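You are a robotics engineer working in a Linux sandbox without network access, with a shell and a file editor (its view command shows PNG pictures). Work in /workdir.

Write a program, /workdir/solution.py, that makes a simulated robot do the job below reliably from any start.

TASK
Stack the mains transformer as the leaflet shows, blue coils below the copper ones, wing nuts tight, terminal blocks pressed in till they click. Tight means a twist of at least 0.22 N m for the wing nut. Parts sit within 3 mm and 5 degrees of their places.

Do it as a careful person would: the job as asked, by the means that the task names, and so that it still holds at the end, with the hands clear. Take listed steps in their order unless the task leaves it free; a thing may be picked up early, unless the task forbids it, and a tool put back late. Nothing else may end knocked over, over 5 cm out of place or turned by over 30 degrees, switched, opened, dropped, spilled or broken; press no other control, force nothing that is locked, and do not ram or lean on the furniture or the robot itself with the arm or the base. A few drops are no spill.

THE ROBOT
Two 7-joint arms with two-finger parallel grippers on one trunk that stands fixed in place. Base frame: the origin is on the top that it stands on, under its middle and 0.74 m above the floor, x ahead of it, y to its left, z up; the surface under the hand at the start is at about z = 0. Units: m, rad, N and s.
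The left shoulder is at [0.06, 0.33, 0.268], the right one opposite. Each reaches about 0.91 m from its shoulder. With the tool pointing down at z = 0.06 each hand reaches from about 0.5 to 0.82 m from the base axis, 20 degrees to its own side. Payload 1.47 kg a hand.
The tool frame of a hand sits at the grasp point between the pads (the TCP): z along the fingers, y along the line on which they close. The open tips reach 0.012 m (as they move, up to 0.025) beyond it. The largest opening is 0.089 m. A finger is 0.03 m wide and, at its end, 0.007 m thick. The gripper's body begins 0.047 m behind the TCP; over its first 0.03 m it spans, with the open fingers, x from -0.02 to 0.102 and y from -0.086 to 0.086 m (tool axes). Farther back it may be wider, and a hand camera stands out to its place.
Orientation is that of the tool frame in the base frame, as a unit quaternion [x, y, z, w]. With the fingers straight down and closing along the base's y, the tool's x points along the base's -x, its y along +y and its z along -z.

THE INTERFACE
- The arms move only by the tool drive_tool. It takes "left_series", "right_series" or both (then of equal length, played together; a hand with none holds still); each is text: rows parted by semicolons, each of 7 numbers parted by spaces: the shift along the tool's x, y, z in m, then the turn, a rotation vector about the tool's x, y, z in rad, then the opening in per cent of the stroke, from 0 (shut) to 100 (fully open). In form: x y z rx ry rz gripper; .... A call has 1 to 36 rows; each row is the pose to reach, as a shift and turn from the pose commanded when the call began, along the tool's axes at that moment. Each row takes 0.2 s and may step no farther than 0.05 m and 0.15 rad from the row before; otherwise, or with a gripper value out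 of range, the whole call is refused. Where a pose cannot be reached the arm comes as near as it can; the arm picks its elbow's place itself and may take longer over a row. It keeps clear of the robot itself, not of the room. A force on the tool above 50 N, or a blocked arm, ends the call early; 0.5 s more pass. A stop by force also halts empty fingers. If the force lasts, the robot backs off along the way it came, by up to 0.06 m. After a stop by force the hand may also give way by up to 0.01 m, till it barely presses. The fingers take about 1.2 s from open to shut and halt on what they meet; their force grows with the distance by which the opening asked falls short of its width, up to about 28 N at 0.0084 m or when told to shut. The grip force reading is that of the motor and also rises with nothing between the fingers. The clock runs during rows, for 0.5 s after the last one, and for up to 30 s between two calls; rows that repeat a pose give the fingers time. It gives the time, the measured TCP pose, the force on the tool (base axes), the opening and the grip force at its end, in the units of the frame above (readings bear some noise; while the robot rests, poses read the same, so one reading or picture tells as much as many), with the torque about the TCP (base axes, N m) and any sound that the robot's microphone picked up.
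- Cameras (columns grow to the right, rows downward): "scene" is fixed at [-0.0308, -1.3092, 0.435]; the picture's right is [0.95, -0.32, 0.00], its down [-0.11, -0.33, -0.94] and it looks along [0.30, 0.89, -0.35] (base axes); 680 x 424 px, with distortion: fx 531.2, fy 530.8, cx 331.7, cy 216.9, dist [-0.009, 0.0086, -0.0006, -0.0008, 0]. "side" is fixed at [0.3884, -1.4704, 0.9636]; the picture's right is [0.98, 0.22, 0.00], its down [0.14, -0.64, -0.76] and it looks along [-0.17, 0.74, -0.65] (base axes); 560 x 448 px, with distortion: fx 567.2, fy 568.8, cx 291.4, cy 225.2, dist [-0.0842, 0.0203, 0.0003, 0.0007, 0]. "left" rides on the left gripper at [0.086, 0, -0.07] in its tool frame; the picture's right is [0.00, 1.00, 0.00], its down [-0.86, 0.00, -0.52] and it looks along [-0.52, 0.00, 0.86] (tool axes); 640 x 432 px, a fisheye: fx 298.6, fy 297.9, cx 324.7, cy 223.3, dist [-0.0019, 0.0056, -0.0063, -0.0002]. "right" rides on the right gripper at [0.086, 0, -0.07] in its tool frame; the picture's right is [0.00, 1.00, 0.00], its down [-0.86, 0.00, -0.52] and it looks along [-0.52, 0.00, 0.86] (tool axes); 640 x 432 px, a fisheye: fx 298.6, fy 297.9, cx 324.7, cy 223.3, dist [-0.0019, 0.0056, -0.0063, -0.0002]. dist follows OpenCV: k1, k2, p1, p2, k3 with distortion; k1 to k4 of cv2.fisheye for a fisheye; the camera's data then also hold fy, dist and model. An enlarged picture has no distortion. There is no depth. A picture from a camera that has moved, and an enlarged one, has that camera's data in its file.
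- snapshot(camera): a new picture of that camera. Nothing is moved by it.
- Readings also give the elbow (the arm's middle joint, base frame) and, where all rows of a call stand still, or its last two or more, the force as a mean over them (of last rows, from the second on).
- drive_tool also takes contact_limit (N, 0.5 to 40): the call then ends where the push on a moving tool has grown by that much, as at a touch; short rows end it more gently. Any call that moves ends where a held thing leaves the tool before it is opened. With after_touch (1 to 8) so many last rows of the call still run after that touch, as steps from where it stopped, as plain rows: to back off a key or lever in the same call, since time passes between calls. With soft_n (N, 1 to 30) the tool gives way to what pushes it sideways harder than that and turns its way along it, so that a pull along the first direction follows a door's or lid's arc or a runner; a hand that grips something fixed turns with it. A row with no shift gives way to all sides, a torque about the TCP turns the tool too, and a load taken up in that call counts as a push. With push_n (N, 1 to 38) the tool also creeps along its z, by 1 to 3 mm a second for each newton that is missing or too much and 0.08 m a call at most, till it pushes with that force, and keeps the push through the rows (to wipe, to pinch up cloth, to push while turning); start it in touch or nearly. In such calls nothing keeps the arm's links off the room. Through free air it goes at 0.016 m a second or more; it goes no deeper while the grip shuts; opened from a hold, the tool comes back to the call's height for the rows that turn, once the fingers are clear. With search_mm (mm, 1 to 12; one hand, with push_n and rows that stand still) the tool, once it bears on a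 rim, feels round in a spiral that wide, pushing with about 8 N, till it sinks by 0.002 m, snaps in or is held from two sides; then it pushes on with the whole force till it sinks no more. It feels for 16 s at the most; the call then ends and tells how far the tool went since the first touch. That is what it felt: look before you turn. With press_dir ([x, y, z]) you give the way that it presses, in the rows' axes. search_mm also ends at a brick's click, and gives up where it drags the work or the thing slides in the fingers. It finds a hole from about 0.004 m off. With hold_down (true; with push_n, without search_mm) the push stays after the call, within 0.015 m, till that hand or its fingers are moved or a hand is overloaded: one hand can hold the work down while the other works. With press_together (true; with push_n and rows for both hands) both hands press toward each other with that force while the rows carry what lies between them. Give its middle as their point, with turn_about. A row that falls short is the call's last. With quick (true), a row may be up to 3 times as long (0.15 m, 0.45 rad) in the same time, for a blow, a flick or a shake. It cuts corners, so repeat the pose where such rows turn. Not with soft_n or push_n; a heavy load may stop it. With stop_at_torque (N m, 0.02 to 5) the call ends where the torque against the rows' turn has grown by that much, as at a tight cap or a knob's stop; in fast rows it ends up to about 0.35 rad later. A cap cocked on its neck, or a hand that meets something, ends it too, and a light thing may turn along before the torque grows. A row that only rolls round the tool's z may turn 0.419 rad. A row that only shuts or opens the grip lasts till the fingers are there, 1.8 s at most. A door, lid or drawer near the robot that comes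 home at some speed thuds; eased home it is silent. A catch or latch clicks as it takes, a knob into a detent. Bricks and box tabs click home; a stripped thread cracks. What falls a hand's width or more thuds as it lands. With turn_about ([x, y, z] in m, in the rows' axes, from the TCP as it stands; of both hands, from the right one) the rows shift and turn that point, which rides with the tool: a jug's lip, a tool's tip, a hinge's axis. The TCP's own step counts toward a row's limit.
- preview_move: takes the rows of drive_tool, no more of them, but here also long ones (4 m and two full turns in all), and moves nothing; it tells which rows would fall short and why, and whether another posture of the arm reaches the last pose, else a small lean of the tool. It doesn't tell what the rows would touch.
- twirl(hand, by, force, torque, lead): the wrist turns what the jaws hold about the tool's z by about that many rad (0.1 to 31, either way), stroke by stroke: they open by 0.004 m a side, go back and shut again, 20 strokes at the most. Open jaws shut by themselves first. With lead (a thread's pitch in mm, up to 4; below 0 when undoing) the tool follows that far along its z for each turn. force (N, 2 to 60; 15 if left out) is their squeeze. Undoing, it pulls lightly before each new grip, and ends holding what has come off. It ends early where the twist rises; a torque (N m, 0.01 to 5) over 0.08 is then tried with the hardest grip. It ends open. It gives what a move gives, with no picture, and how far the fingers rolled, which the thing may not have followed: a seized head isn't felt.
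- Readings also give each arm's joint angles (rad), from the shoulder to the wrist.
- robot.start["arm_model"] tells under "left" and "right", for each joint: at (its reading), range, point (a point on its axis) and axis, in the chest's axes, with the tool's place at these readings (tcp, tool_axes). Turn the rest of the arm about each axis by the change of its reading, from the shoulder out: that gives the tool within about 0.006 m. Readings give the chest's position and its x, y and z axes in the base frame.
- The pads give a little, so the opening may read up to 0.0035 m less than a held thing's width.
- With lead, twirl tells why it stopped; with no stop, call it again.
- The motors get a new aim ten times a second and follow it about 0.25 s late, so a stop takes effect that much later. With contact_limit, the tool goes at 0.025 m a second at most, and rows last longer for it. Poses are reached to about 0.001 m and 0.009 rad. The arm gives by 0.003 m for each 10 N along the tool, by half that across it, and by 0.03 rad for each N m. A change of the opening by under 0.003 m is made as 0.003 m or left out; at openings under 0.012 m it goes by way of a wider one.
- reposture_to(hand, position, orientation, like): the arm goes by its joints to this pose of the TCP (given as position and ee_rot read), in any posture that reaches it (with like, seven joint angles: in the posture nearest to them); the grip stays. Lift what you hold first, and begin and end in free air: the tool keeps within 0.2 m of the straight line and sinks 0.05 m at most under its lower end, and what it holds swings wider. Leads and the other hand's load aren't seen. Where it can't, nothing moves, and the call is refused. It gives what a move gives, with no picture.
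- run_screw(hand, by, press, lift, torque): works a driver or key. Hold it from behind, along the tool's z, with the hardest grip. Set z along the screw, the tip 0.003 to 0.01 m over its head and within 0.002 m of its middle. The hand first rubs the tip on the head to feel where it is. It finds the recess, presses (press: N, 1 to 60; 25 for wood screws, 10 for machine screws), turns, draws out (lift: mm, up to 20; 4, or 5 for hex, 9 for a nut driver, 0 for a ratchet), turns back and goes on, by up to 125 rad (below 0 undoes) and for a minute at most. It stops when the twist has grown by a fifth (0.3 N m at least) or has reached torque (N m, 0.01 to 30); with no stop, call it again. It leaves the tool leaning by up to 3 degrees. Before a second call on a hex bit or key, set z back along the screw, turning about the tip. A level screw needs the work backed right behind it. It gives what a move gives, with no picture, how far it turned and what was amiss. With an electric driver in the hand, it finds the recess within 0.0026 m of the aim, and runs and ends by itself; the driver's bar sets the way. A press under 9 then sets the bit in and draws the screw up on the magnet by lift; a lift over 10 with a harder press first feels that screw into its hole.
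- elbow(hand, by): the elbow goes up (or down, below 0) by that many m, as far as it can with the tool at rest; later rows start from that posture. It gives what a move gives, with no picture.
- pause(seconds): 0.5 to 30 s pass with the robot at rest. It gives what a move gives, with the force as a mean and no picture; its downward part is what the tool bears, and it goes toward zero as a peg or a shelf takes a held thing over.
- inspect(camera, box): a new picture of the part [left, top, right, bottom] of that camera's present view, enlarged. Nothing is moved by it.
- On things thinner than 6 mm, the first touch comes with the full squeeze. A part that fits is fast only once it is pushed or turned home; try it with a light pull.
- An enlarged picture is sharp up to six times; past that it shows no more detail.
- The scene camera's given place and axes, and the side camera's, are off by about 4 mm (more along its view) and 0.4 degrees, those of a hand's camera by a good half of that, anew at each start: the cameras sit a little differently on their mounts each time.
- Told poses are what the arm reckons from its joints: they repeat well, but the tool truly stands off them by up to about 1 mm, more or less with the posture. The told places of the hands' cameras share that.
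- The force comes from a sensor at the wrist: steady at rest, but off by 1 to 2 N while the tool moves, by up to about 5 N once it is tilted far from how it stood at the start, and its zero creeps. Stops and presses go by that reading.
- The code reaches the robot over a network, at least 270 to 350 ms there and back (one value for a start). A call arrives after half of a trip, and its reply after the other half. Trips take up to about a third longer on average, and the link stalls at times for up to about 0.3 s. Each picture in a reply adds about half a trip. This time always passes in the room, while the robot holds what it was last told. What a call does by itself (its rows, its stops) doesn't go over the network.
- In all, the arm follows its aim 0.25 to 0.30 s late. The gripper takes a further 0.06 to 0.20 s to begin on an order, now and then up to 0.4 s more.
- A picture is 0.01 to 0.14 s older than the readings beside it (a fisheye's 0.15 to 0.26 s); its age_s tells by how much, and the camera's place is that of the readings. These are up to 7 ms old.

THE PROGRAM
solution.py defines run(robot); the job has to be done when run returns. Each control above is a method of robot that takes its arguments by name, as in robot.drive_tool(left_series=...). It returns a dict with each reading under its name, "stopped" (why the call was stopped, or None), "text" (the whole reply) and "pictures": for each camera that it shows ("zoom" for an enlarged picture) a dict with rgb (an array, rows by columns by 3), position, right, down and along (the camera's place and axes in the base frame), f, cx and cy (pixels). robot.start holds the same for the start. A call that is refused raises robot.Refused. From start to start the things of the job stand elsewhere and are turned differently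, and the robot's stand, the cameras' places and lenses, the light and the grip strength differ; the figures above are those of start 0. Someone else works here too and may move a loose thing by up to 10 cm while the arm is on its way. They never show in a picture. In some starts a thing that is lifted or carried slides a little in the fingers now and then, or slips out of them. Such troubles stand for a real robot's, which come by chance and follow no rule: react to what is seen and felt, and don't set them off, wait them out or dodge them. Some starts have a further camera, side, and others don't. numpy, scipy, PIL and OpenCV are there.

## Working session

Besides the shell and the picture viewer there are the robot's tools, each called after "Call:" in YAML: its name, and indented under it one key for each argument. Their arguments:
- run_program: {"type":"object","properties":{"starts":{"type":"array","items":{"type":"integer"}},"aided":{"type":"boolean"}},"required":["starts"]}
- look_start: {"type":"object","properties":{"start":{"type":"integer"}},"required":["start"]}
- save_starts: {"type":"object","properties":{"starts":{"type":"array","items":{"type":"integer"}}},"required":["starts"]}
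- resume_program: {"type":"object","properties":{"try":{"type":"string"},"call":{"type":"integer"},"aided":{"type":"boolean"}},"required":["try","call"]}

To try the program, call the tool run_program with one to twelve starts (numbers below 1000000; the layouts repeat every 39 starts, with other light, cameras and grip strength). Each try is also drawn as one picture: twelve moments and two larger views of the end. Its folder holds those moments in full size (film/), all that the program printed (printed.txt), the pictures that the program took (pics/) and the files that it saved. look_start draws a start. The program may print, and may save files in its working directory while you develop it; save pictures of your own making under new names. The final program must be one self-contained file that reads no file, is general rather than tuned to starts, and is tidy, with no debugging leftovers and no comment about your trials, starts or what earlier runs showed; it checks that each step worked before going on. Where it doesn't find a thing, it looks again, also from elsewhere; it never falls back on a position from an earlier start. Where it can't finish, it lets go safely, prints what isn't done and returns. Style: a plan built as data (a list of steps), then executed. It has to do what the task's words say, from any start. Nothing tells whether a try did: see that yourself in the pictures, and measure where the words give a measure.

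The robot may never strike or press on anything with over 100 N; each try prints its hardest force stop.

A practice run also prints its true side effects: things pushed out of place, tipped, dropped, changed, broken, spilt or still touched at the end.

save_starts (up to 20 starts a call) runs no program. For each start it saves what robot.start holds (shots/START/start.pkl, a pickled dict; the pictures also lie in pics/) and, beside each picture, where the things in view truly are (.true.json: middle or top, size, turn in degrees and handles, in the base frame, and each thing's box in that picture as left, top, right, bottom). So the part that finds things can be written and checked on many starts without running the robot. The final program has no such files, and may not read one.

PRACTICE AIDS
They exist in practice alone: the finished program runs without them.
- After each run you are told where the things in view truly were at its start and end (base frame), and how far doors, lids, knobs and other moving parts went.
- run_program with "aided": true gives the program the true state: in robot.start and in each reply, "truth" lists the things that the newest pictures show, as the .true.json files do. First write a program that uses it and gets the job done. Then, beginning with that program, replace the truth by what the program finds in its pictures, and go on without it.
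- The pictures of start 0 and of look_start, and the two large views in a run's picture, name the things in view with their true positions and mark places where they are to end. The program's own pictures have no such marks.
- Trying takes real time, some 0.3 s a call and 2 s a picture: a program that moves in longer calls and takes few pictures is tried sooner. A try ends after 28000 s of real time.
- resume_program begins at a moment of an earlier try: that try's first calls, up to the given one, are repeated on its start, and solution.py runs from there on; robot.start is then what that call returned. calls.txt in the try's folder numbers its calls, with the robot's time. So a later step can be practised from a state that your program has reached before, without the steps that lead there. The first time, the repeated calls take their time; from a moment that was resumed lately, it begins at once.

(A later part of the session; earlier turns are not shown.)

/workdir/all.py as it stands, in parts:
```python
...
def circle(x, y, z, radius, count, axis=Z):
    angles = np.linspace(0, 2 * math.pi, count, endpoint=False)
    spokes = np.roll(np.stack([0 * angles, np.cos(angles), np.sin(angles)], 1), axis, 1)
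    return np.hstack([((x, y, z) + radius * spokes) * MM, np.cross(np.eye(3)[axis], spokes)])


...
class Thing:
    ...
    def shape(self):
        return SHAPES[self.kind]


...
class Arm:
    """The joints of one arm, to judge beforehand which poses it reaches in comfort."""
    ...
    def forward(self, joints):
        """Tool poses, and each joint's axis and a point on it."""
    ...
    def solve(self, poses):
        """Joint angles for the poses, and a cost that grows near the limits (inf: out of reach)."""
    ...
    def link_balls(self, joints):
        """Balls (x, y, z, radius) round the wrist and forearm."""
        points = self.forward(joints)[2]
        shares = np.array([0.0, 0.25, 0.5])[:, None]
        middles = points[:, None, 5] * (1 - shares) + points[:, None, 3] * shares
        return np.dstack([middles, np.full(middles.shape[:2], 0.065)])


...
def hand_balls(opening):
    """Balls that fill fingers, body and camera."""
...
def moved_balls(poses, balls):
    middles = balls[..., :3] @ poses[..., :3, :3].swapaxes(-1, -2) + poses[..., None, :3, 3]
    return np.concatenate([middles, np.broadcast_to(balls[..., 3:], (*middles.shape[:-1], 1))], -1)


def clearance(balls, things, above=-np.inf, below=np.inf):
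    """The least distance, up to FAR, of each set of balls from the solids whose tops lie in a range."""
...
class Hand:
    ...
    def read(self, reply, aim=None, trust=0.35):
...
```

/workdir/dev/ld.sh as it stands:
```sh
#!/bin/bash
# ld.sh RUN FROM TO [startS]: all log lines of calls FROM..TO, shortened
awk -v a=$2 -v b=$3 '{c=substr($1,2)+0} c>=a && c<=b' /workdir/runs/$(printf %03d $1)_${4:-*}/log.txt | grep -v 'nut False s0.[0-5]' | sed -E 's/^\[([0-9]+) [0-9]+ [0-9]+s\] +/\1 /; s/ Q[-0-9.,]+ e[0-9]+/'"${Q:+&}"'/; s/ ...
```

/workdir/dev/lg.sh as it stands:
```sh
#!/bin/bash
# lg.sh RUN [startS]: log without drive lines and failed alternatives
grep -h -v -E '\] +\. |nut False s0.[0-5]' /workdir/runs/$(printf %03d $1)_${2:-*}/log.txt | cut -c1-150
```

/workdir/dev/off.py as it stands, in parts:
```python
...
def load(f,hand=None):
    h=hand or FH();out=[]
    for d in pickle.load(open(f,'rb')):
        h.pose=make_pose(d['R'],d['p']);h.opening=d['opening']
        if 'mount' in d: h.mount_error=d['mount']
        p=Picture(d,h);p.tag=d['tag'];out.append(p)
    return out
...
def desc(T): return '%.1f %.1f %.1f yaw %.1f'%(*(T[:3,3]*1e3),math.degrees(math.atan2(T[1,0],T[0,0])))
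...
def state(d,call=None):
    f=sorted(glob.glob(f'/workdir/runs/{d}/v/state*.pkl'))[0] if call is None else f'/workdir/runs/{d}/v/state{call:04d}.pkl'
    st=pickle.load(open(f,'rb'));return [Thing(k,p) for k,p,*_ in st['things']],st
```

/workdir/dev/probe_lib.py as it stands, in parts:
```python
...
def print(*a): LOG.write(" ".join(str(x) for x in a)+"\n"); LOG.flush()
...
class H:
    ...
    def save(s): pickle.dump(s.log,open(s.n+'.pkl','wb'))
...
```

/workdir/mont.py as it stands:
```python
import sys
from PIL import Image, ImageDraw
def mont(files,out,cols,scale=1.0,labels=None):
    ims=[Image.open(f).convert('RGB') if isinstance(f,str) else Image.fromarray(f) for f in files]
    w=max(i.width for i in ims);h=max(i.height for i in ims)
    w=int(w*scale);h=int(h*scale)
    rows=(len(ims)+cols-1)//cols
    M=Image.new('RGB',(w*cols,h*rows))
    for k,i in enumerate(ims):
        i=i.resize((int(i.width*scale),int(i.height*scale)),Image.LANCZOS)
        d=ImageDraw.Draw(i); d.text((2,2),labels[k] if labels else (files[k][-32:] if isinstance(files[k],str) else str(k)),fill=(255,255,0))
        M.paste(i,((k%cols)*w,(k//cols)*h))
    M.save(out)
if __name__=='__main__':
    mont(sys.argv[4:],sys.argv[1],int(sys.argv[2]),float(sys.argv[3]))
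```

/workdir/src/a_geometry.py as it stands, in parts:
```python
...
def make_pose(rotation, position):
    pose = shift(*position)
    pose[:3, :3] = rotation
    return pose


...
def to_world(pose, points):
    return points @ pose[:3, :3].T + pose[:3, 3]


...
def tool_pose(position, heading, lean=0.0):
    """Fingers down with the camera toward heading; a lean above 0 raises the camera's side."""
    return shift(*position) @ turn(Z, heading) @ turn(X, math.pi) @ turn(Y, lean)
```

View /workdir/runs/034_start4/film.png

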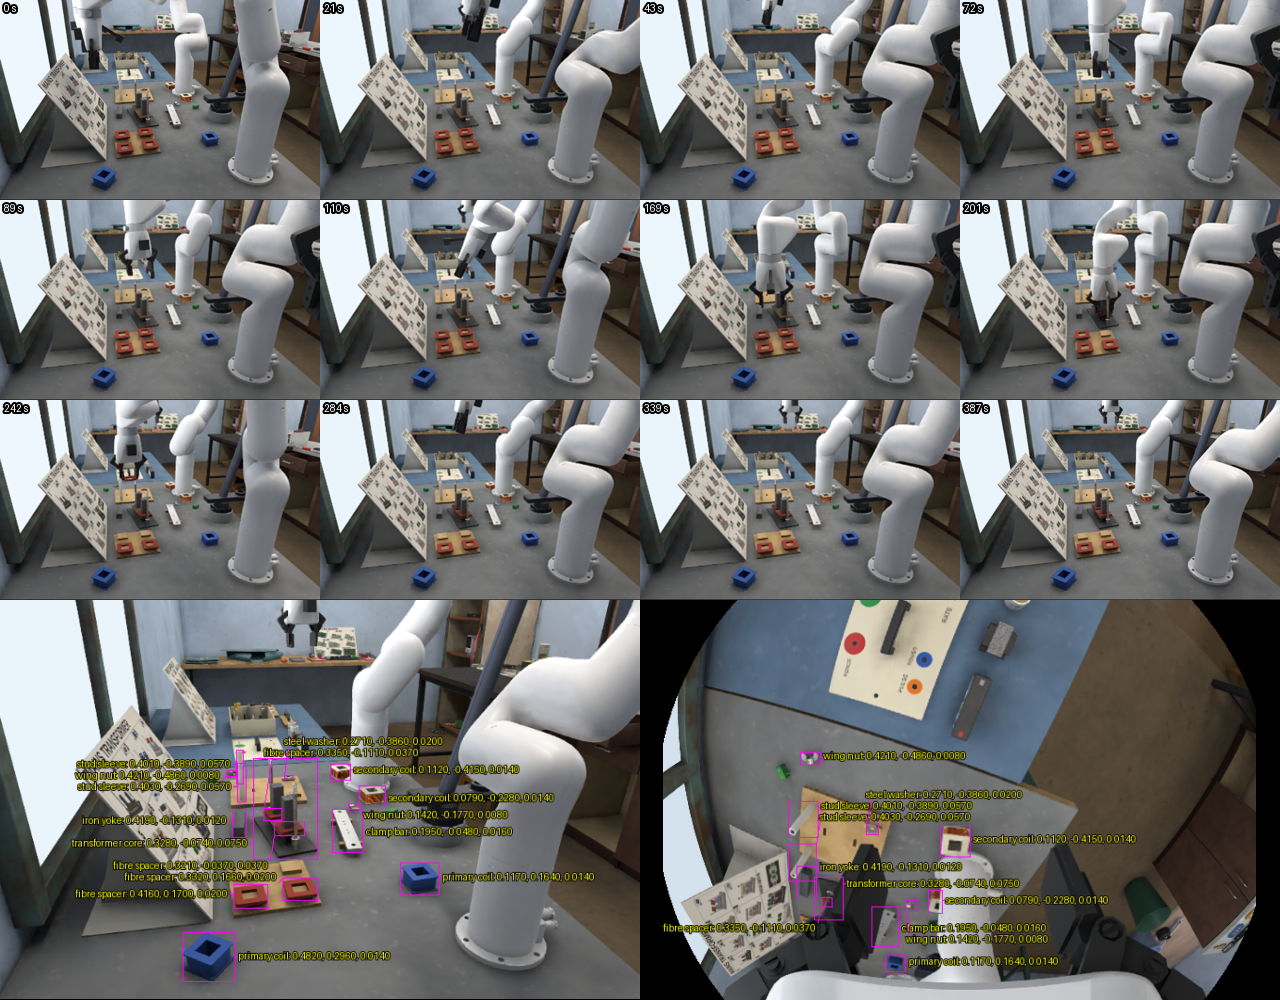

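```bash
cd /workdir && dev/lg.sh 34 start2 | grep -n 'LEG\|TROUBLE' | tail -12; W=170 dev/ld.sh 34 415 483 start2 | cut -c1-140 | tail -75
```

```text
65:[190 426 293s] LEG spacer (271.8 225.9 20.0 y-1.6 t0.0) right w50 (271.8 225.9 38.4 h88 l0) -> (334.8 -62.8 89.3 h-91 l0) last 0.3s
75:[217 474 323s] LEG copper coil (570.3 -291.8 14.0 y21.9 t0.0) right w50 (570.3 -291.8 23.6 h22 l-0) -> (335.4 13.4 97.4 h89 l-0) last 0.2s
77:[227 496 330s] TROUBLE in swing : the copper coil slipped from the fingers
80:[230 499 333s] LEG copper coil (588.5 -274.8 14.0 y75.1 t0.0) right w50 (588.5 -274.8 23.6 h-15 l0) -> (335.4 13.4 97.4 h89 l-0) last 0.2s
89:[257 548 361s] LEG copper coil (315.7 -471.5 14.0 y43.9 t0.0) right w50 (315.7 -471.5 23.6 h-46 l0) -> (334.7 -62.9 97.8 h89 l-0) last 0.2s
98:[283 599 390s] LEG yoke (183.9 232.6 12.0 y104.2 t0.0) right w24 (185.0 228.2 29.1 h-76 l-15) -> (335.5 -20.1 132.2 h89 l-15) last 0.2s
108:[311 650 424s] LEG sleeve (390.4 -249.5 57.0 y0.0 t0.0) right w15 (390.4 -249.5 110.8 h15 l-0) -> (336.1 56.2 133.5 h59 l-0) last 2.7s
117:[338 703 456s] LEG sleeve (402.6 -369.6 57.0 y-0.0 t0.0) right w15 (402.6 -369.6 110.8 h-0 l-0) -> (334.0 -105.6 133.6 h44 l0) last 1.7s
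127:[365 756 490s] LEG bar (225.7 -62.6 16.0 y71.1 t0.0) left w30 (225.7 -62.6 35.0 h-109 l0) -> (335.3 -24.8 149.6 h-91 l0) last 0.3s
135:[399 818 530s] LEG washer (260.6 -261.9 19.5 y-0.0 t0.0) left w24 (260.6 -261.9 40.2 h-0 l0) -> (336.0 56.6 156.9 h-46 l0) last 0.9s
144:[426 863 568s] LEG washer (272.4 -381.5 19.5 y-0.0 t0.0) right w24 (268.7 -380.5 43.5 h-15 l-15) -> (332.2 -108.3 159.8 h45 l-15) last 2.1s
163:[478 951 664s] TROUBLE in put : the washer stops short of its seat
416 . l 5  (335.4 56.4 177.0 h-45 l-0) op 23.8 g24 F [0.3, -0.3, 0.0] Tz 0.0  
417 measure#80 washer True s0.80 (336.1 55.7 156.6 y-45.4 t0.9) moved [ 0.53 -0.4   0.78] 0.9deg
417 LOAD washer held [-0.04 -0.11 -0.04] [-0.04  0.07 -0.  ]
418 measure#81 core True s0.88 (335.5 -24.4 -0.7 y89.7 t0.1) moved [-0.01  0.01 -0.66] 0.1deg
419 . l 12 {'cl': 6} (335.9 56.3 166.0 h-45 l-0) op 23.8 g24 F [0.1, -0.4, 0.0] Tz 0.0  
420 . l 2 {'cl': 7} (335.9 56.4 162.0 h-45 l0) op 23.8 g24 F [0.2, -0.2, 0.0] Tz 0.0  
421 . l 8 {'cl': 3} (335.9 56.5 160.7 h-45 l0) op 23.8 g24 F [0.1, -0.2, 0.3] Tz -0.01 stop 5 (left)
422 . l 7 {'cl': 3} (335.9 56.6 160.7 h-45 l0) op 23.8 g24 F [0.2, -0.1, 0.3] Tz -0.01 stop 4 (left)
423 . l 2  (335.9 56.6 160.6 h-45 l0) op 29.7 g0 F [0.2, -0.3, -0.1] Tz -0.01  
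424 . l 3  (335.6 56.9 210.6 h-45 l0) op 29.7 g0 F [0.2, -0.3, -0.2] Tz 0.0  
425 . l 2  (335.7 57.0 210.5 h-45 l0) op 47.5 g0 F [0.2, -0.4, -0.1] Tz 0.0  
426 measure#82 washer True s0.91 (336.0 56.9 135.9 y-45.3 t0.1) moved [0.03 0.4  0.  ] 0.1deg
426 LEG washer (272.4 -381.5 19.5 y-0.0 t0.0) right w24 (268.7 -380.5 43.5 h-15 l-15) -> (332.2 -108.3 159.8 h45 l-15) last 2.1s
428 . l 29  (184.8 647.5 360.5 h68 l-0) op 47.5 g0 F [0.4, -0.3, 0.0] Tz -0.01  
430 . r 14  (268.0 -380.2 113.9 h-15 l-15) op 36.0 g0 F [-0.3, 0.1, 0.1] Tz 0.01  
431 measure#83 washer True s1.00 (272.1 -382.4 19.5 y0.0 t0.0) moved [-0.38 -0.86 -0.  ] 0.0deg
432 . r 2  (268.2 -381.3 88.6 h-15 l-15) op 36.0 g0 F [-0.3, 0.0, 0.0] Tz 0.0  
433 . r 15 {'cl': 3} (268.4 -381.5 47.4 h-15 l-15) op 36.0 g0 F [-0.2, 0.1, 0.0] Tz 0.01  
434 . r 17 {'cl': 2} (268.2 -381.6 39.6 h-15 l-15) op 36.0 g0 F [-0.6, 0.0, -0.2] Tz 0.01  
435 . r 2  (268.3 -381.8 39.7 h-15 l-15) op 22.1 g24 F [-0.9, -0.8, 0.0] Tz 0.02  
436 . r 2  (268.3 -381.3 79.7 h-15 l-15) op 22.1 g24 F [-0.3, 0.0, -0.2] Tz -0.01  
438 . r 15  (342.1 -161.8 205.7 h45 l-15) op 22.1 g24 F [-0.7, 0.0, -0.7] Tz 0.02  
441 . r 7  (279.6 -97.2 206.2 h45 l-15) op 22.1 g24 F [-0.9, -0.2, -0.7] Tz 0.02  
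442 measure#84 core True s0.80 (335.6 -25.0 -0.2 y89.3 t0.1) moved [ 0.11 -0.64 -0.2 ] 0.3deg
443 measure#85 washer True s0.98 (282.7 -94.5 186.1 y59.6 t0.2) moved [0.48 0.06 0.15] 0.3deg
443 LOAD washer held [0.07 0.29 0.05] [ 0.03  0.08 -0.01]
445 . r 5  (332.0 -108.4 176.4 h45 l-15) op 22.1 g24 F [-0.7, -0.2, -0.6] Tz 0.02  
446 measure#86 washer True s0.99 (334.7 -105.9 156.5 y59.6 t0.4) moved [-0.09 -0.01  0.29] 0.2deg
446 LOAD washer held [-0.22 -0.05 -0.19] [ 0.02  0.1  -0.01]
447 measure#87 core True s0.82 (335.6 -25.0 -0.3 y89.3 t0.2) moved [ 0.01  0.01 -0.27] 0.2deg
448 . r 13 {'cl': 6} (331.7 -108.2 165.8 h44 l-15) op 22.1 g24 F [-0.6, -0.1, -0.4] Tz 0.02  
449 . r 3 {'cl': 7} (332.1 -107.9 163.5 h44 l-15) op 22.1 g24 F [-1.7, -0.9, 3.4] Tz 0.01  
450 . r 2 {'cl': 7} (332.1 -107.9 163.5 h44 l-15) op 22.1 g24 F [-1.6, -0.7, 3.3] Tz 0.02  
451 . r 8 {'cl': 3} (332.1 -107.8 163.6 h44 l-15) op 22.1 g24 F [-0.9, 0.0, -0.1] Tz 0.03 stop 3 (right)
452 . r 10 {'cl': 3} (331.2 -107.9 163.6 h44 l-15) op 22.1 g24 F [-0.8, 0.0, -0.1] Tz 0.03 stop 4 (right)
453 . r 2  (331.0 -108.5 206.2 h44 l-15) op 22.1 g24 F [-0.6, 0.2, -0.5] Tz 0.02  
455 . r 5  (341.8 -161.4 206.2 h44 l-15) op 22.1 g24 F [-0.6, 0.1, -0.6] Tz 0.02  
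458 . r 7  (278.7 -97.0 206.1 h44 l-15) op 22.1 g24 F [-0.6, -0.1, -0.8] Tz 0.01  
459 measure#88 core True s0.77 (335.5 -24.9 -0.4 y89.3 t0.1) moved [-0.08  0.1  -0.4 ] 0.2deg
460 measure#89 washer True s0.99 (281.8 -94.4 186.4 y59.5 t0.2) moved [ 0.48 -0.    0.55] 0.3deg
460 LOAD washer held [-0.2   0.33 -0.19] [ 0.04  0.02 -0.01]
462 . r 5  (331.5 -108.2 176.4 h44 l-15) op 22.1 g24 F [-0.6, 0.1, -0.7] Tz 0.02  
463 measure#90 washer True s1.02 (334.5 -105.7 156.4 y59.0 t0.4) moved [ 0.2  -0.04  0.17] 0.2deg
463 LOAD washer held [-0.06  0.17 -0.05] [-0.01  0.07  0.  ]
464 measure#91 core True s0.79 (335.6 -24.9 -0.4 y89.3 t0.2) moved [ 0.05 -0.01 -0.44] 0.2deg
465 . r 13 {'cl': 6} (331.2 -108.3 165.7 h44 l-15) op 22.1 g24 F [-0.7, 0.1, -0.6] Tz 0.03  
466 . r 3 {'cl': 7} (331.9 -107.5 163.6 h44 l-15) op 22.1 g24 F [-1.5, -0.6, 4.0] Tz 0.03  
467 . r 2 {'cl': 7} (331.9 -107.5 163.6 h44 l-15) op 22.1 g24 F [-1.5, -0.7, 3.8] Tz 0.04  
468 . r 8 {'cl': 3} (331.8 -107.5 163.6 h44 l-15) op 22.1 g24 F [-0.8, -0.1, -0.3] Tz 0.03 stop 4 (right)
469 . r 10 {'cl': 3} (331.3 -107.6 163.7 h44 l-15) op 22.1 g24 F [-1.1, -0.1, 0.0] Tz 0.04 stop 4 (right)
470 . r 2  (331.2 -108.2 206.3 h44 l-15) op 22.1 g24 F [-0.6, -0.1, -0.6] Tz 0.02  
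470 > put
472 . r 11  (438.2 -87.9 56.2 h75 l-15) op 22.1 g24 F [-0.6, -0.2, -0.8] Tz 0.02  
473 measure#92 washer True s1.13 (439.5 -84.3 36.4 y90.1 t0.1) moved [ 0.31 -0.03  0.41] 0.1deg
473 LOAD washer held [-0.23  0.31 -0.21] [ 0.04 -0.01 -0.01]
475 . r 4  (439.8 -87.4 28.3 h75 l-15) op 22.1 g24 F [-0.3, -0.4, 3.2] Tz 0.03  
476 measure#93 washer True s1.11 (441.0 -83.5 8.0 y90.0 t0.3) moved [ 0.17  0.27 -0.11] 0.3deg
476 LOAD washer held [0.19 0.09 0.17] [ 0.07  0.08 -0.02]
477 . r 8 {'cl': 3} (438.7 -88.7 28.1 h75 l-15) op 22.1 g24 F [-0.7, 0.1, 0.4] Tz 0.02 stop 4 (right)
478 . r 9 {'cl': 3} (438.9 -88.6 28.1 h75 l-15) op 22.1 g24 F [-0.5, -0.3, -0.3] Tz 0.03 stop 4 (right)
478 TROUBLE in put : the washer stops short of its seat
478 > withdraw
479 . r 3 {'cl': 3} (438.9 -88.5 28.1 h75 l-15) op 22.1 g24 F [-1.0, -0.3, -0.2] Tz 0.04 stop 3 (right)
480 . r 2  (438.9 -88.5 28.0 h75 l-15) op 36.3 g0 F [-0.8, -0.2, -0.8] Tz 0.04  
481 . r 3  (438.5 -88.6 98.4 h75 l-15) op 36.3 g0 F [-0.6, -0.2, -1.0] Tz 0.02  
483 . r 35  (183.2 -646.0 361.5 h-69 l0) op 36.3 g0 F [-0.2, -0.2, -0.5] Tz 0.01  
483 END
```

```bash
cd /workdir && dev/lg.sh 34 start3 | grep 'LEG\|TROUBLE\|SLID\|>' | cut -c1-175 | tail -52
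```

```text
[48 115 150s] LEG spacer (247.2 -263.1 20.0 y66.4 t0.0) left w50 (247.2 -263.1 38.4 h-24 l-0) -> (420.0 -152.8 21.4 h-60 l-0) stop 3.2s
[56 164 163s]  > put
[68 180 173s] LEG spacer (420.5 -152.9 3.0 y29.5 t0.0) right w50 (420.5 -152.9 23.7 h30 l0) -> (328.2 -395.2 57.6 h98 l0) last 0.9s
[97 245 206s] LEG spacer (281.0 -186.1 20.0 y66.9 t0.0) right w50 (281.0 -186.1 40.6 h67 l0) -> (337.9 -470.9 57.8 h-82 l-0) last 0.8s
[125 296 232s] LEG blue coil (304.8 -57.0 14.0 y10.5 t0.0) right w50 (304.8 -57.0 23.6 h10 l0) -> (327.6 -395.6 63.6 h98 l-0) last 0.3s
[152 344 254s] LEG blue coil (186.8 -40.3 14.0 y84.4 t0.0) right w50 (186.8 -40.3 23.6 h84 l-0) -> (337.8 -470.6 63.9 h-82 l-0) last 0.2s
[180 397 283s] LEG spacer (170.4 -229.1 20.0 y65.8 t0.0) right w50 (180.5 -233.6 43.2 h156 l30) -> (329.2 -406.3 94.1 h98 l30) last 1.9s
[208 454 310s] LEG spacer (204.2 -152.1 20.0 y66.3 t0.0) left w50 (204.2 -152.1 38.4 h-24 l-0) -> (420.0 -252.8 21.4 h-60 l-0) stop 0.8s
[220 490 321s]  > put
[232 507 330s] LEG spacer (420.3 -252.6 3.0 y30.0 t0.0) right w50 (420.3 -252.6 23.7 h30 l0) -> (337.9 -470.9 92.0 h-82 l-0) last 0.3s
[262 572 363s] LEG copper coil (87.5 -650.7 14.0 y37.6 t0.0) right w50 (87.5 -650.7 23.6 h-52 l-0) -> (327.5 -395.5 97.5 h-82 l0) last 0.2s
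[289 618 389s] LEG copper coil (32.5 -737.9 14.0 y26.6 t0.0) right w50 (32.5 -737.9 23.6 h-63 l-0) -> (337.9 -471.0 97.7 h-82 l-0) last 0.2s
[315 664 417s] LEG yoke (440.3 -544.2 12.0 y85.3 t0.0) right w24 (440.3 -544.2 26.7 h-95 l0) -> (333.1 -433.1 129.6 h-82 l0) last 0.2s
[340 700 441s] LEG sleeve (387.2 -650.8 57.0 y0.0 t0.0) right w15 (387.2 -650.8 110.8 h-45 l-0) -> (321.4 -352.8 133.8 h-7 l0) last 2.1s
[355 725 454s]   LOAD sleeve SLID [-1.75  0.42  0.19] [-0.41  1.12  0.  ]
[367 749 476s] LEG sleeve (395.3 -771.2 57.0 y0.0 t0.0) right w15 (395.3 -771.2 110.8 h-60 l0) -> (343.5 -513.5 133.5 h-37 l0) last 0.9s
[394 798 513s] LEG bar (209.0 -427.7 16.0 y87.6 t0.0) right w30 (208.5 -438.9 39.5 h-92 l-30) -> (334.3 -444.2 153.4 h-82 l-30) last 2.1s
[426 847 544s] LEG washer (258.6 -658.1 19.5 y-0.0 t0.0) right w24 (258.6 -658.1 40.2 h-0 l-0) -> (321.6 -353.4 157.5 h-7 l-0) last 0.9s
[453 893 579s] LEG washer (264.1 -778.7 19.5 y-0.0 t0.0) right w24 (264.1 -778.7 40.2 h-0 l0) -> (344.2 -513.3 157.1 h-37 l0) last 0.6s
[480 937 624s] LEG nut (497.2 -461.8 8.0 y-93.5 t0.0) right w39 (492.2 -461.5 27.3 h177 l-0) -> (329.1 -334.9 160.0 h-112 l90) last 10.9s
[488 966 632s]  > put
[505 991 654s]  > tighten
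[587 1153 851s] LEG nut (240.8 -901.2 8.0 y28.7 t0.0) right w39 (243.2 -905.6 27.3 h-61 l0) -> (345.5 -532.4 161.5 h98 l90) last 6.2s
[595 1177 858s]  > put
[612 1205 877s]  > tighten
[695 1366 1062s]  > tighten
[706 1388 1077s]  > tighten
[716 1407 1096s] LEG terminal (63.2 -537.0 9.0 y115.0 t0.0) right w28 (66.3 -535.6 29.0 h-155 l-15) -> (441.7 -335.8 29.0 h120 l-15) stop 6.1s
[724 1433 1104s]  > put
[737 1461 1122s] LEG terminal (440.9 -333.2 9.0 y29.8 t0.0) right w28 (448.9 -347.2 30.3 h-60 l-30) -> (312.9 -715.6 34.1 h-177 l60) stop 3.5s
[745 1486 1130s]  > put
[747 1495 1135s] TROUBLE in swing : the right hand was stopped: stopped in row 35 (right hand): the arm was blocked (hand on something outside); the c
[747 1495 1135s]  > put
[749 1497 1136s] TROUBLE in swing : the right hand was stopped: stopped in row 7 (right hand): the arm was blocked (hand on something outside); the co
[749 1497 1136s]  > put
[768 1533 1156s] TROUBLE in deliver : a new grip is needed
[768 1533 1156s] LEG terminal (360.8 -712.8 18.2 y93.4 t0.2) right w18 (360.9 -712.8 37.5 h-87 l0) -> (331.4 -412.6 162.5 h-82 l0) last 0.2s
[793 1577 1187s] LEG terminal (297.3 -859.8 9.0 y99.8 t0.0) right w28 (313.2 -857.0 30.4 h10 l-30) -> (269.8 -718.5 34.6 h4 l60) stop 2.5s
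[801 1600 1194s]  > put
[811 1616 1205s]   LOAD terminal SLID [-2.18  0.12  1.67] [-0.06 -2.71 -0.03]
[821 1630 1214s] LEG terminal (290.1 -717.6 18.2 y93.3 t0.1) right w18 (290.1 -717.6 37.5 h-87 l-0) -> (335.8 -455.0 163.1 h-83 l-0) last 0.2s
[836 1656 1226s] TROUBLE in measure_load : the terminal is not seen in the fingers
[843 1663 1233s]   LOAD terminal SLID [ 4.23  0.79 -6.33] [ 0.26 -0.56  0.1 ]
[851 1693 1278s]  > put
[889 1759 1316s] TROUBLE in put : the terminal does not fit onto the board
[889 1759 1316s]  > withdraw
```

View /workdir/runs/034_start3/film.png

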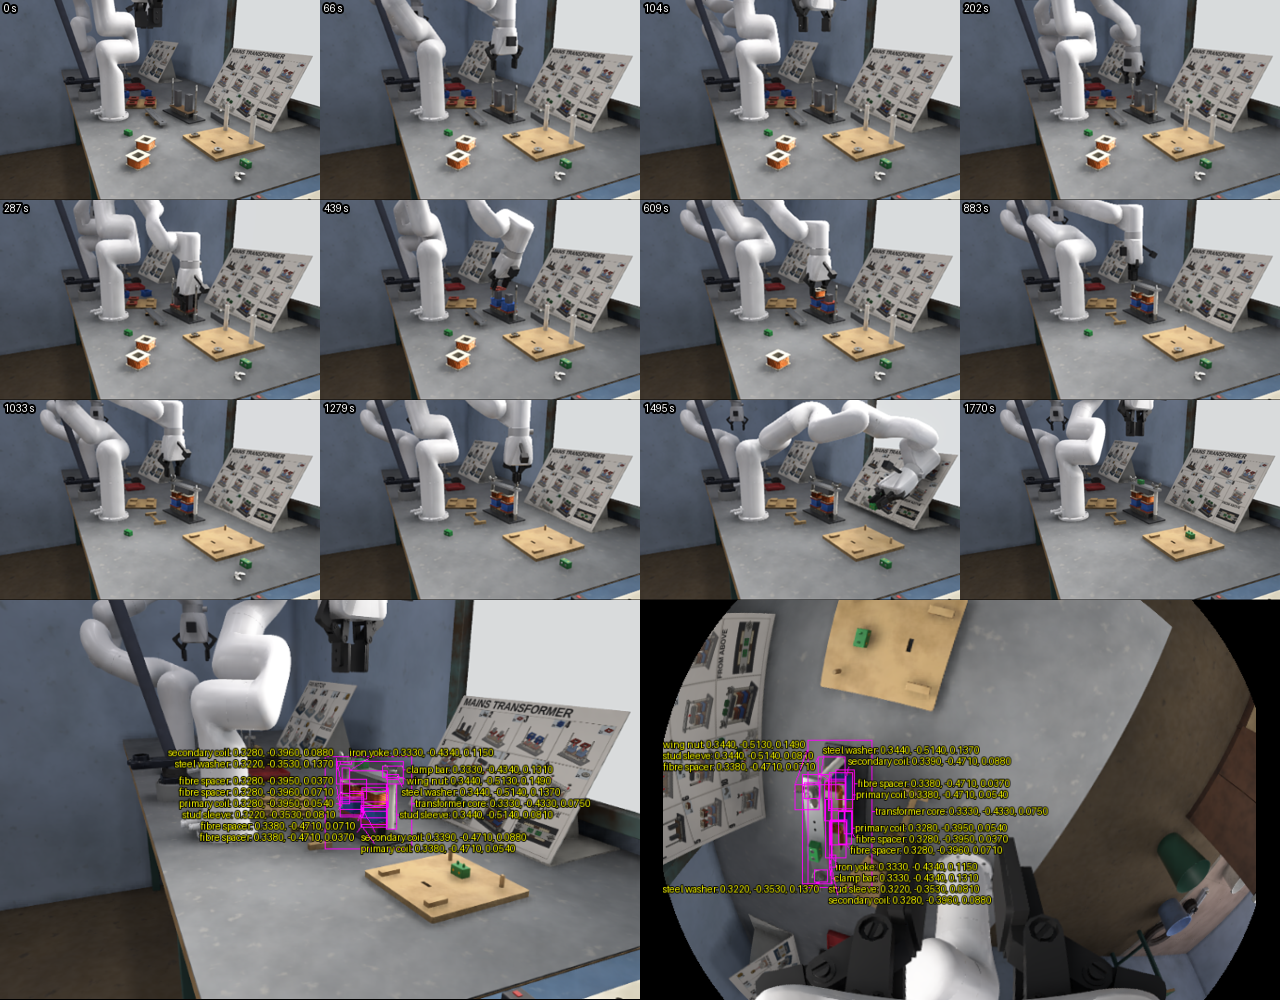

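```bash
cd /workdir && Q=1 W=200 dev/ld.sh 34 744 752 start3 | grep -v measure; echo; W=150 dev/ld.sh 34 805 853 start3; grep 'FIND core\|leaflet' runs/034_start3/log.txt
```

```text
744 . r 2  (449.0 -346.9 29.2 h-60 l-30) op 28.1 g28 F [-0.9, -0.2, 1.5] Tz 0.02 Q-1.1,0.6,0.9,2.2,-0.1,0.9,0.9 e50  
745 . r 2  (448.7 -346.0 68.7 h-61 l-30) op 28.1 g27 F [0.0, 0.4, -1.0] Tz 0.03 Q-1.2,0.5,1.0,2.2,0.0,1.0,0.9 e52  
745 > put
747 . r 35  (422.4 -665.6 118.6 h-177 l60) op 28.1 g28 F [-0.3, 0.0, -0.9] Tz 0.01 Q-0.7,1.0,0.4,1.0,-0.8,2.1,2.8 e38 stop 35 (right): the arm was blocked (hand on something outside); the commanded po
747 > put
749 . r 7  (424.5 -666.7 116.5 h-177 l59) op 28.1 g28 F [-0.2, 0.2, -0.7] Tz 0.04 Q-0.7,1.0,0.4,1.0,-0.8,2.1,2.8 e38 stop 7 (right): the arm was blocked (hand on something outside); the commanded pose
749 > put
751 . r 36  (207.1 -758.1 160.4 h-48 l-0) op 28.1 g28 F [-0.2, 0.8, -1.0] Tz 0.01 Q-2.4,0.1,1.1,2.2,-0.1,0.9,-0.3 e56  {'the right wrist leant on something, up to 14 N': '', 'stops so far': 2}
752 . r 23  (232.2 -765.5 79.2 h3 l60) op 28.1 g28 F [0.1, 0.9, -1.0] Tz -0.1 Q-2.4,0.6,0.8,2.2,0.9,0.8,-2.4 e50  {'stops so far': 2}

806 . r 8  (155.9 -680.9 79.6 h4 l60) op 28.1 g28 F [0.0, 0.9, -0.8] Tz -0.1  {'stops so far': 2}
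807 measure#149 board True s1.13 (325.4 -715.3 0.1 y-86.3 t0.1) moved [-0.49 -0.36  0.09] 0.1deg
808 measure#150 terminal True s0.93 (176.6 -679.6 61.0 y93.5 t2.9) moved [ 0.38 -0.02 -2.54] 2.7deg
808 LOAD terminal held [-0.27  0.14 -0.2 ] [-0.   -0.04 -0.08]
810 . r 11  (270.5 -718.8 46.6 h4 l60) op 28.1 g28 F [-0.2, 1.0, -0.9] Tz -0.12  {'stops so far': 2}
811 measure#151 terminal True s0.90 (291.1 -717.6 27.8 y93.7 t2.9) moved [ 0.36 -0.1  -2.72] 2.7deg
811 LOAD terminal SLID [-2.18  0.12  1.67] [-0.06 -2.71 -0.03]
812 measure#152 board True s1.13 (325.4 -715.2 0.1 y-86.3 t0.1) moved [0.03 0.1  0.08] 0.1deg
813 . r 2  (269.0 -719.1 48.2 h4 l63) op 28.1 g28 F [-0.1, 1.0, -1.0] Tz -0.12  {'stops so far': 2}
814 measure#153 terminal True s0.92 (291.2 -718.0 30.1 y93.6 t0.4) moved [ 0.52 -0.19 -0.55] 0.1deg
814 LOAD terminal held [0.2  0.21 0.24] [-0.   -0.    0.05]
815 measure#154 board True s1.13 (325.4 -715.3 0.2 y-86.3 t0.1) moved [-0.   -0.11  0.15] 0.1deg
816 . r 11 {'cl': 6} (268.8 -718.9 37.8 h4 l63) op 28.1 g28 F [0.0, 0.9, -0.9] Tz -0.11  {'stops so far': 2}
817 . r 5 {'cl': 3} (268.8 -718.7 34.9 h4 l62) op 28.1 g28 F [0.0, 1.4, 0.4] Tz -0.12  {'stops so far': 2}
818 . r 2  (268.5 -718.8 34.7 h4 l63) op 34.0 g0 F [-0.1, 0.9, -0.8] Tz -0.12  {'stops so far': 2}
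819 . r 2  (269.0 -718.6 76.6 h4 l63) op 34.0 g0 F [0.1, 1.0, -0.9] Tz -0.12  {'stops so far': 2}
820 . r 2  (268.9 -718.7 76.4 h4 l63) op 52.1 g0 F [-0.1, 0.8, -1.0] Tz -0.1  {'stops so far': 2}
821 measure#155 terminal True s0.94 (290.1 -717.6 18.2 y93.3 t0.1) moved [-0.44 -0.   -0.  ] 0.4deg
821 LEG terminal (290.1 -717.6 18.2 y93.3 t0.1) right w18 (290.1 -717.6 37.5 h-87 l-0) -> (335.8 -455.0 163.1 h-83 l-0) last 0.2s
823 . r 31  (290.2 -718.0 107.5 h-86 l0) op 30.0 g0 F [0.0, 0.8, -0.9] Tz 0.01  {'stops so far': 2}
824 measure#156 terminal True s0.99 (289.4 -717.1 18.2 y93.9 t0.1) moved [-0.66  0.52  0.  ] 0.5deg
825 . r 2  (289.7 -716.7 82.0 h-86 l-0) op 30.0 g0 F [-0.1, 0.7, -1.2] Tz 0.01  {'stops so far': 2}
826 . r 15 {'cl': 3} (289.0 -717.1 41.7 h-86 l-0) op 30.0 g0 F [-0.1, 0.9, -0.8] Tz 0.01  {'stops so far': 2}
827 . r 6 {'cl': 2} (289.0 -717.0 37.3 h-86 l-0) op 30.0 g0 F [0.0, 0.8, -1.0] Tz 0.01  {'stops so far': 2}
828 . r 2  (289.3 -717.0 37.6 h-86 l0) op 18.1 g28 F [-0.1, 0.7, -1.1] Tz 0.02  {'stops so far': 2}
829 . r 2  (289.7 -716.6 77.5 h-86 l0) op 18.1 g28 F [-0.4, 0.7, -1.2] Tz 0.01  {'stops so far': 2}
831 . r 15  (286.8 -431.0 209.4 h-83 l-0) op 18.1 g28 F [-0.1, 0.6, -1.0] Tz 0.01  {'stops so far': 2}
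834 . r 6  (376.4 -419.6 208.0 h-83 l-0) op 18.1 g28 F [-0.1, 0.8, -1.1] Tz 0.02  {'stops so far': 2}
835 measure#157 bar True s1.05 (333.2 -434.2 131.7 y97.5 t0.0) moved [ 0.18 -0.06  0.71] 0.0deg
836 measure#158 terminal False s0.57 (376.3 -419.6 188.6 y97.4 t0.2) moved [0. 0. 0.] 0.0deg
836 measure#159 terminal False s0.57 (376.3 -419.6 188.6 y97.4 t0.2) moved [0. 0. 0.] 0.0deg
836 TROUBLE in measure_load : the terminal is not seen in the fingers
838 . r 6  (287.6 -431.0 207.9 h-82 l-0) op 18.1 g28 F [-0.1, 0.7, -1.2] Tz 0.01  {'stops so far': 2}
841 . r 6  (376.5 -419.5 208.7 h-82 l0) op 18.1 g28 F [-0.2, 0.8, -1.2] Tz 0.01  {'stops so far': 2}
842 measure#160 bar True s1.05 (333.2 -434.0 131.7 y97.5 t0.0) moved [0.   0.17 0.71] 0.0deg
843 measure#161 terminal False s0.54 (376.5 -419.6 189.3 y97.5 t0.3) moved [0. 0. 0.] 0.0deg
843 measure#162 terminal True s0.74 (376.3 -423.9 195.6 y97.4 t0.4) moved [-0.22 -4.27  6.35] 0.6deg
843 LOAD terminal SLID [ 4.23  0.79 -6.33] [ 0.26 -0.56  0.1 ]
845 . r 5  (335.8 -449.7 168.2 h-82 l0) op 18.1 g28 F [-0.2, 0.9, -1.0] Tz 0.01  {'stops so far': 2}
846 measure#163 terminal True s0.68 (335.1 -454.0 155.0 y97.1 t0.6) moved [-0.38  0.08 -0.12] 0.8deg
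846 measure#164 terminal True s0.67 (335.1 -453.8 154.8 y96.9 t0.7) moved [-0.04  0.18 -0.24] 0.3deg
846 LOAD terminal held [-0.07  0.39 -0.07] [-0.07  0.19  0.2 ]
847 measure#165 bar True s1.06 (333.2 -434.0 131.7 y97.5 t0.0) moved [-0.02  0.07  0.71] 0.0deg
848 . r 25 {'cl': 2} (336.9 -450.5 162.9 h-82 l0) op 18.1 g28 F [-0.2, 0.9, -0.5] Tz 0.02 stop 16 (right)
849 . r 3 {'push_n': 26, 'search_mm': 4} (336.6 -449.5 162.8 h-82 l1) op 18.1 g28 F [-1.9, -1.9, 8.5] Tz 0.03  {'the right tool went since the first t
850 measure#166 terminal True s0.65 (336.0 -454.0 149.9 y97.7 t0.1) moved [-0.42 -0.04  0.18] 0.4deg
850 measure#167 terminal True s0.65 (336.0 -453.7 149.6 y97.4 t0.1) moved [-0.04  0.26 -0.35] 0.3deg
850 LOAD terminal held [-0.07  0.42 -0.08] [-0.07 -0.02  0.26]
851 . r 2  (336.6 -448.5 195.6 h-82 l0) op 18.1 g28 F [-0.1, 0.9, -1.2] Tz 0.01  {'stops so far': 2}
851 > put
853 . r 13  (314.3 -681.7 73.6 h-86 l0) op 18.1 g28 F [-0.4, 0.9, -1.1] Tz 0.02  {'stops so far': 2}
[22 42 25s] FIND core ['(333.7 -430.6 0.0 y98.0 t0.0) 0.81']
[48 115 80s] FIND core ['(333.4 -432.8 -0.0 y97.9 t0.0) 0.82']
```

View /workdir/runs/034_start3/film/10_1495s.png

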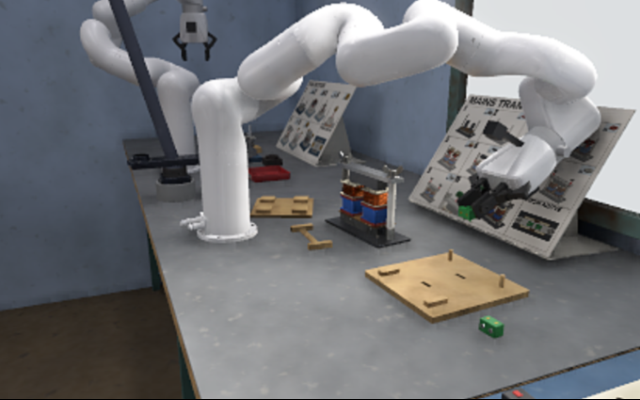

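```bash
cd /workdir && ls shots/3/ shots/3/pics; cat > dev/t14.py <<'E'
from off import *
things,st=state('034_start3',737)
for t in things:
    if t.kind in('leaflet','board','core'): print(t.kind,desc(t.pose))
print(open('/workdir/runs/034_start3/calls.txt').read().split('\n')[746][:300])
print(pickle.load(open('/workdir/shots/3/start.pkl','rb'))['pictures']['scene'].keys())
print(open('/workdir/shots/3/pics/000_scene.json').read())
E
python3 dev/t14.py; python3 -c "
from PIL import Image;print(Image.open('/workdir/runs/034_start3/film/10_1495s.png').size)"; ls runs/034_start3
```

```text
shots/3/:
pics
start.pkl

shots/3/pics:
000_left.json
000_left.png
000_left.true.json
000_right.json
000_right.png
000_right.true.json
000_scene.json
000_scene.png
000_scene.true.json
000_side.json
000_side.png
000_side.true.json
core 333.4 -433.5 0.2 yaw 98.0
leaflet 528.5 -509.0 1.0 yaw 1.4
board 326.6 -714.8 0.0 yaw -86.6
747 1494.8 s drive_tool
dict_keys(['position', 'right', 'down', 'along', 'f', 'cx', 'cy', 'fy', 'dist', 'model', 'age_s', 'rgb'])
{"position": [-0.1556, -1.3321, 0.3598], "right": [0.9245, -0.3812, 0.0], "down": [-0.1048, -0.2543, -0.9614], "along": [0.3665, 0.8889, -0.275], "f": 537.4, "cx": 331.7, "cy": 216.9, "fy": 537.0, "dist": [-0.009, 0.0086, -0.0006, -0.0008, 0], "model": "radial", "age_s": 0.084}
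(640, 400)
calls.txt
film
film.png
log.txt
pics
printed.txt
solution.py
v
```

```bash
cd /workdir && cat > dev/t14.py <<'E'
from off import *
things,st=state('034_start3',737)
S=pickle.load(open('/workdir/shots/3/start.pkl','rb'));c=S['pictures']['scene']
im=np.array(Image.open('/workdir/runs/034_start3/film/10_1495s.png').convert('RGB').resize((680*2,424*2),Image.BICUBIC))
R=np.stack([c['right'],c['down'],c['along']],1)
def pr(p):
    l=(p-c['position'])@R; return 2*(l[...,:2]/l[...,2:]*c['f']+(c['cx'],c['cy'])), l[...,2]
for t in things:
    if t.kind in('leaflet','board','core'):
        for u in pr(to_world(t.pose,t.shape.edges[:,:3]))[0]: cv2.circle(im,(int(u[0]),int(u[1])),1,(255,0,255),-1)
arm=Arm(S['arm_model']['right'],make_pose(np.transpose(S['chest axes']),S['chest position']))
tool=tool_pose((.4224,-.6656,.1186),math.radians(-177),math.radians(60))
q=np.array([[-0.7,1.0,0.4,1.0,-0.8,2.1,2.8]])
T,ax,pts=arm.forward(q); print(T[0,:3,3],pts[0]); 
q2=arm.solve(tool[None]);print(q2)
balls=np.vstack([arm.link_balls(q)[0],moved_balls(tool,hand_balls(.028))[-8:]])
for b in balls:
    u,z=pr(b[:3]);cv2.circle(im,(int(u[0]),int(u[1])),int(2*b[3]/z*c['f']),(0,255,0),1)
for p in pts[0]:
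    u,z=pr(p);cv2.circle(im,(int(u[0]),int(u[1])),4,(255,0,0),-1)
print(clearance(arm.link_balls(q),[t for t in things if t.kind=='leaflet']),clearance(arm.link_balls(q2[0]),[t for t in things if t.kind=='leaflet']))
Image.fromarray(im).save('/workdir/pics/m1.png')
E
python3 dev/t14.py
```

```text
[ 0.43 -0.69  0.14] [[ 0.06 -0.33  0.27]
 [ 0.06 -0.33  0.27]
 [ 0.25 -0.49  0.43]
 [ 0.28 -0.49  0.39]
 [ 0.6  -0.63  0.33]
 [ 0.6  -0.63  0.33]
 [ 0.56 -0.67  0.22]]
(array([[-0.48,  0.98, -0.01,  1.07, -0.51,  2.01,  2.61]]), array([0.59]))
[0.03] [0.01]
```

View /workdir/pics/m1.png

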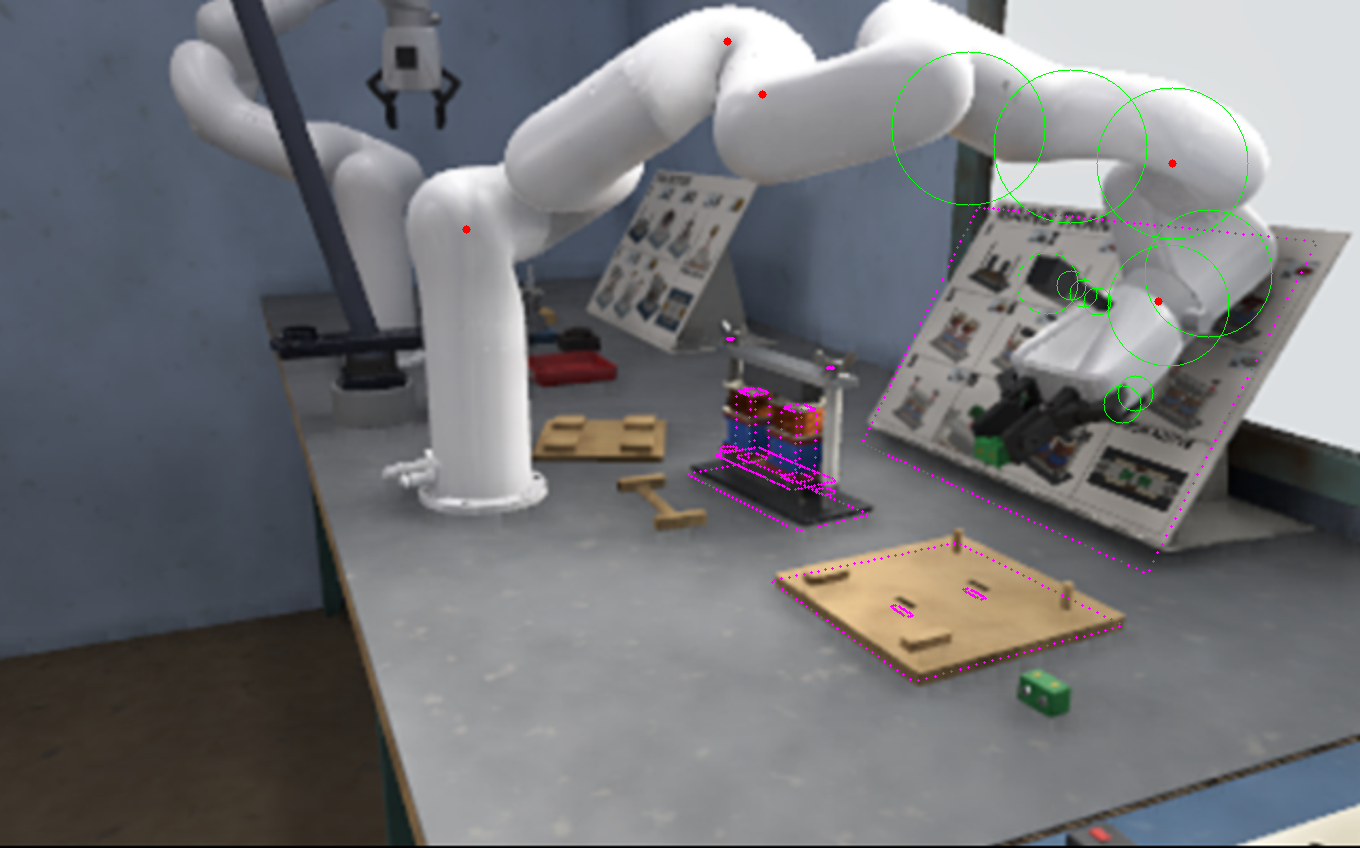

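```bash
cd /workdir && cat dev/vm.py; python3 dev/vm.py 034_start3 158 162 164 167
```

```text
from off import *
def loadm(run,n):
    d=pickle.load(open(glob.glob(f'/workdir/runs/{int(run):03d}_*/v/{int(n):03d}.pkl')[0] if str(run).isdigit() else f'/workdir/runs/{run}/v/{int(n):03d}.pkl','rb'))
    pics=[];oth=[Thing(*o) for o in d['others']]
    for p in d['pics']:
        h=FH();h.pose=p['tool'];h.opening=p['opening'];h.mount_error=p['mount'];h.in_hand=p.get('in_hand');h.load=oth[d['load'][0]] if d.get('load') else None
        pics.append(Picture(dict(p,rgb=cv2.imdecode(p['jpg'],1)),h))
    return d,pics,oth
if __name__=='__main__':
    ims=[]
    for n in sys.argv[2:]:
        d,pics,oth=loadm(sys.argv[1],n)
        ims+=[draw(p,[Thing(d['kind'],d['after'])],oth) for p in pics]
    mont(ims,'/workdir/pics/m1.png',min(3,len(ims)),.8 if len(ims)>2 else 1)
```

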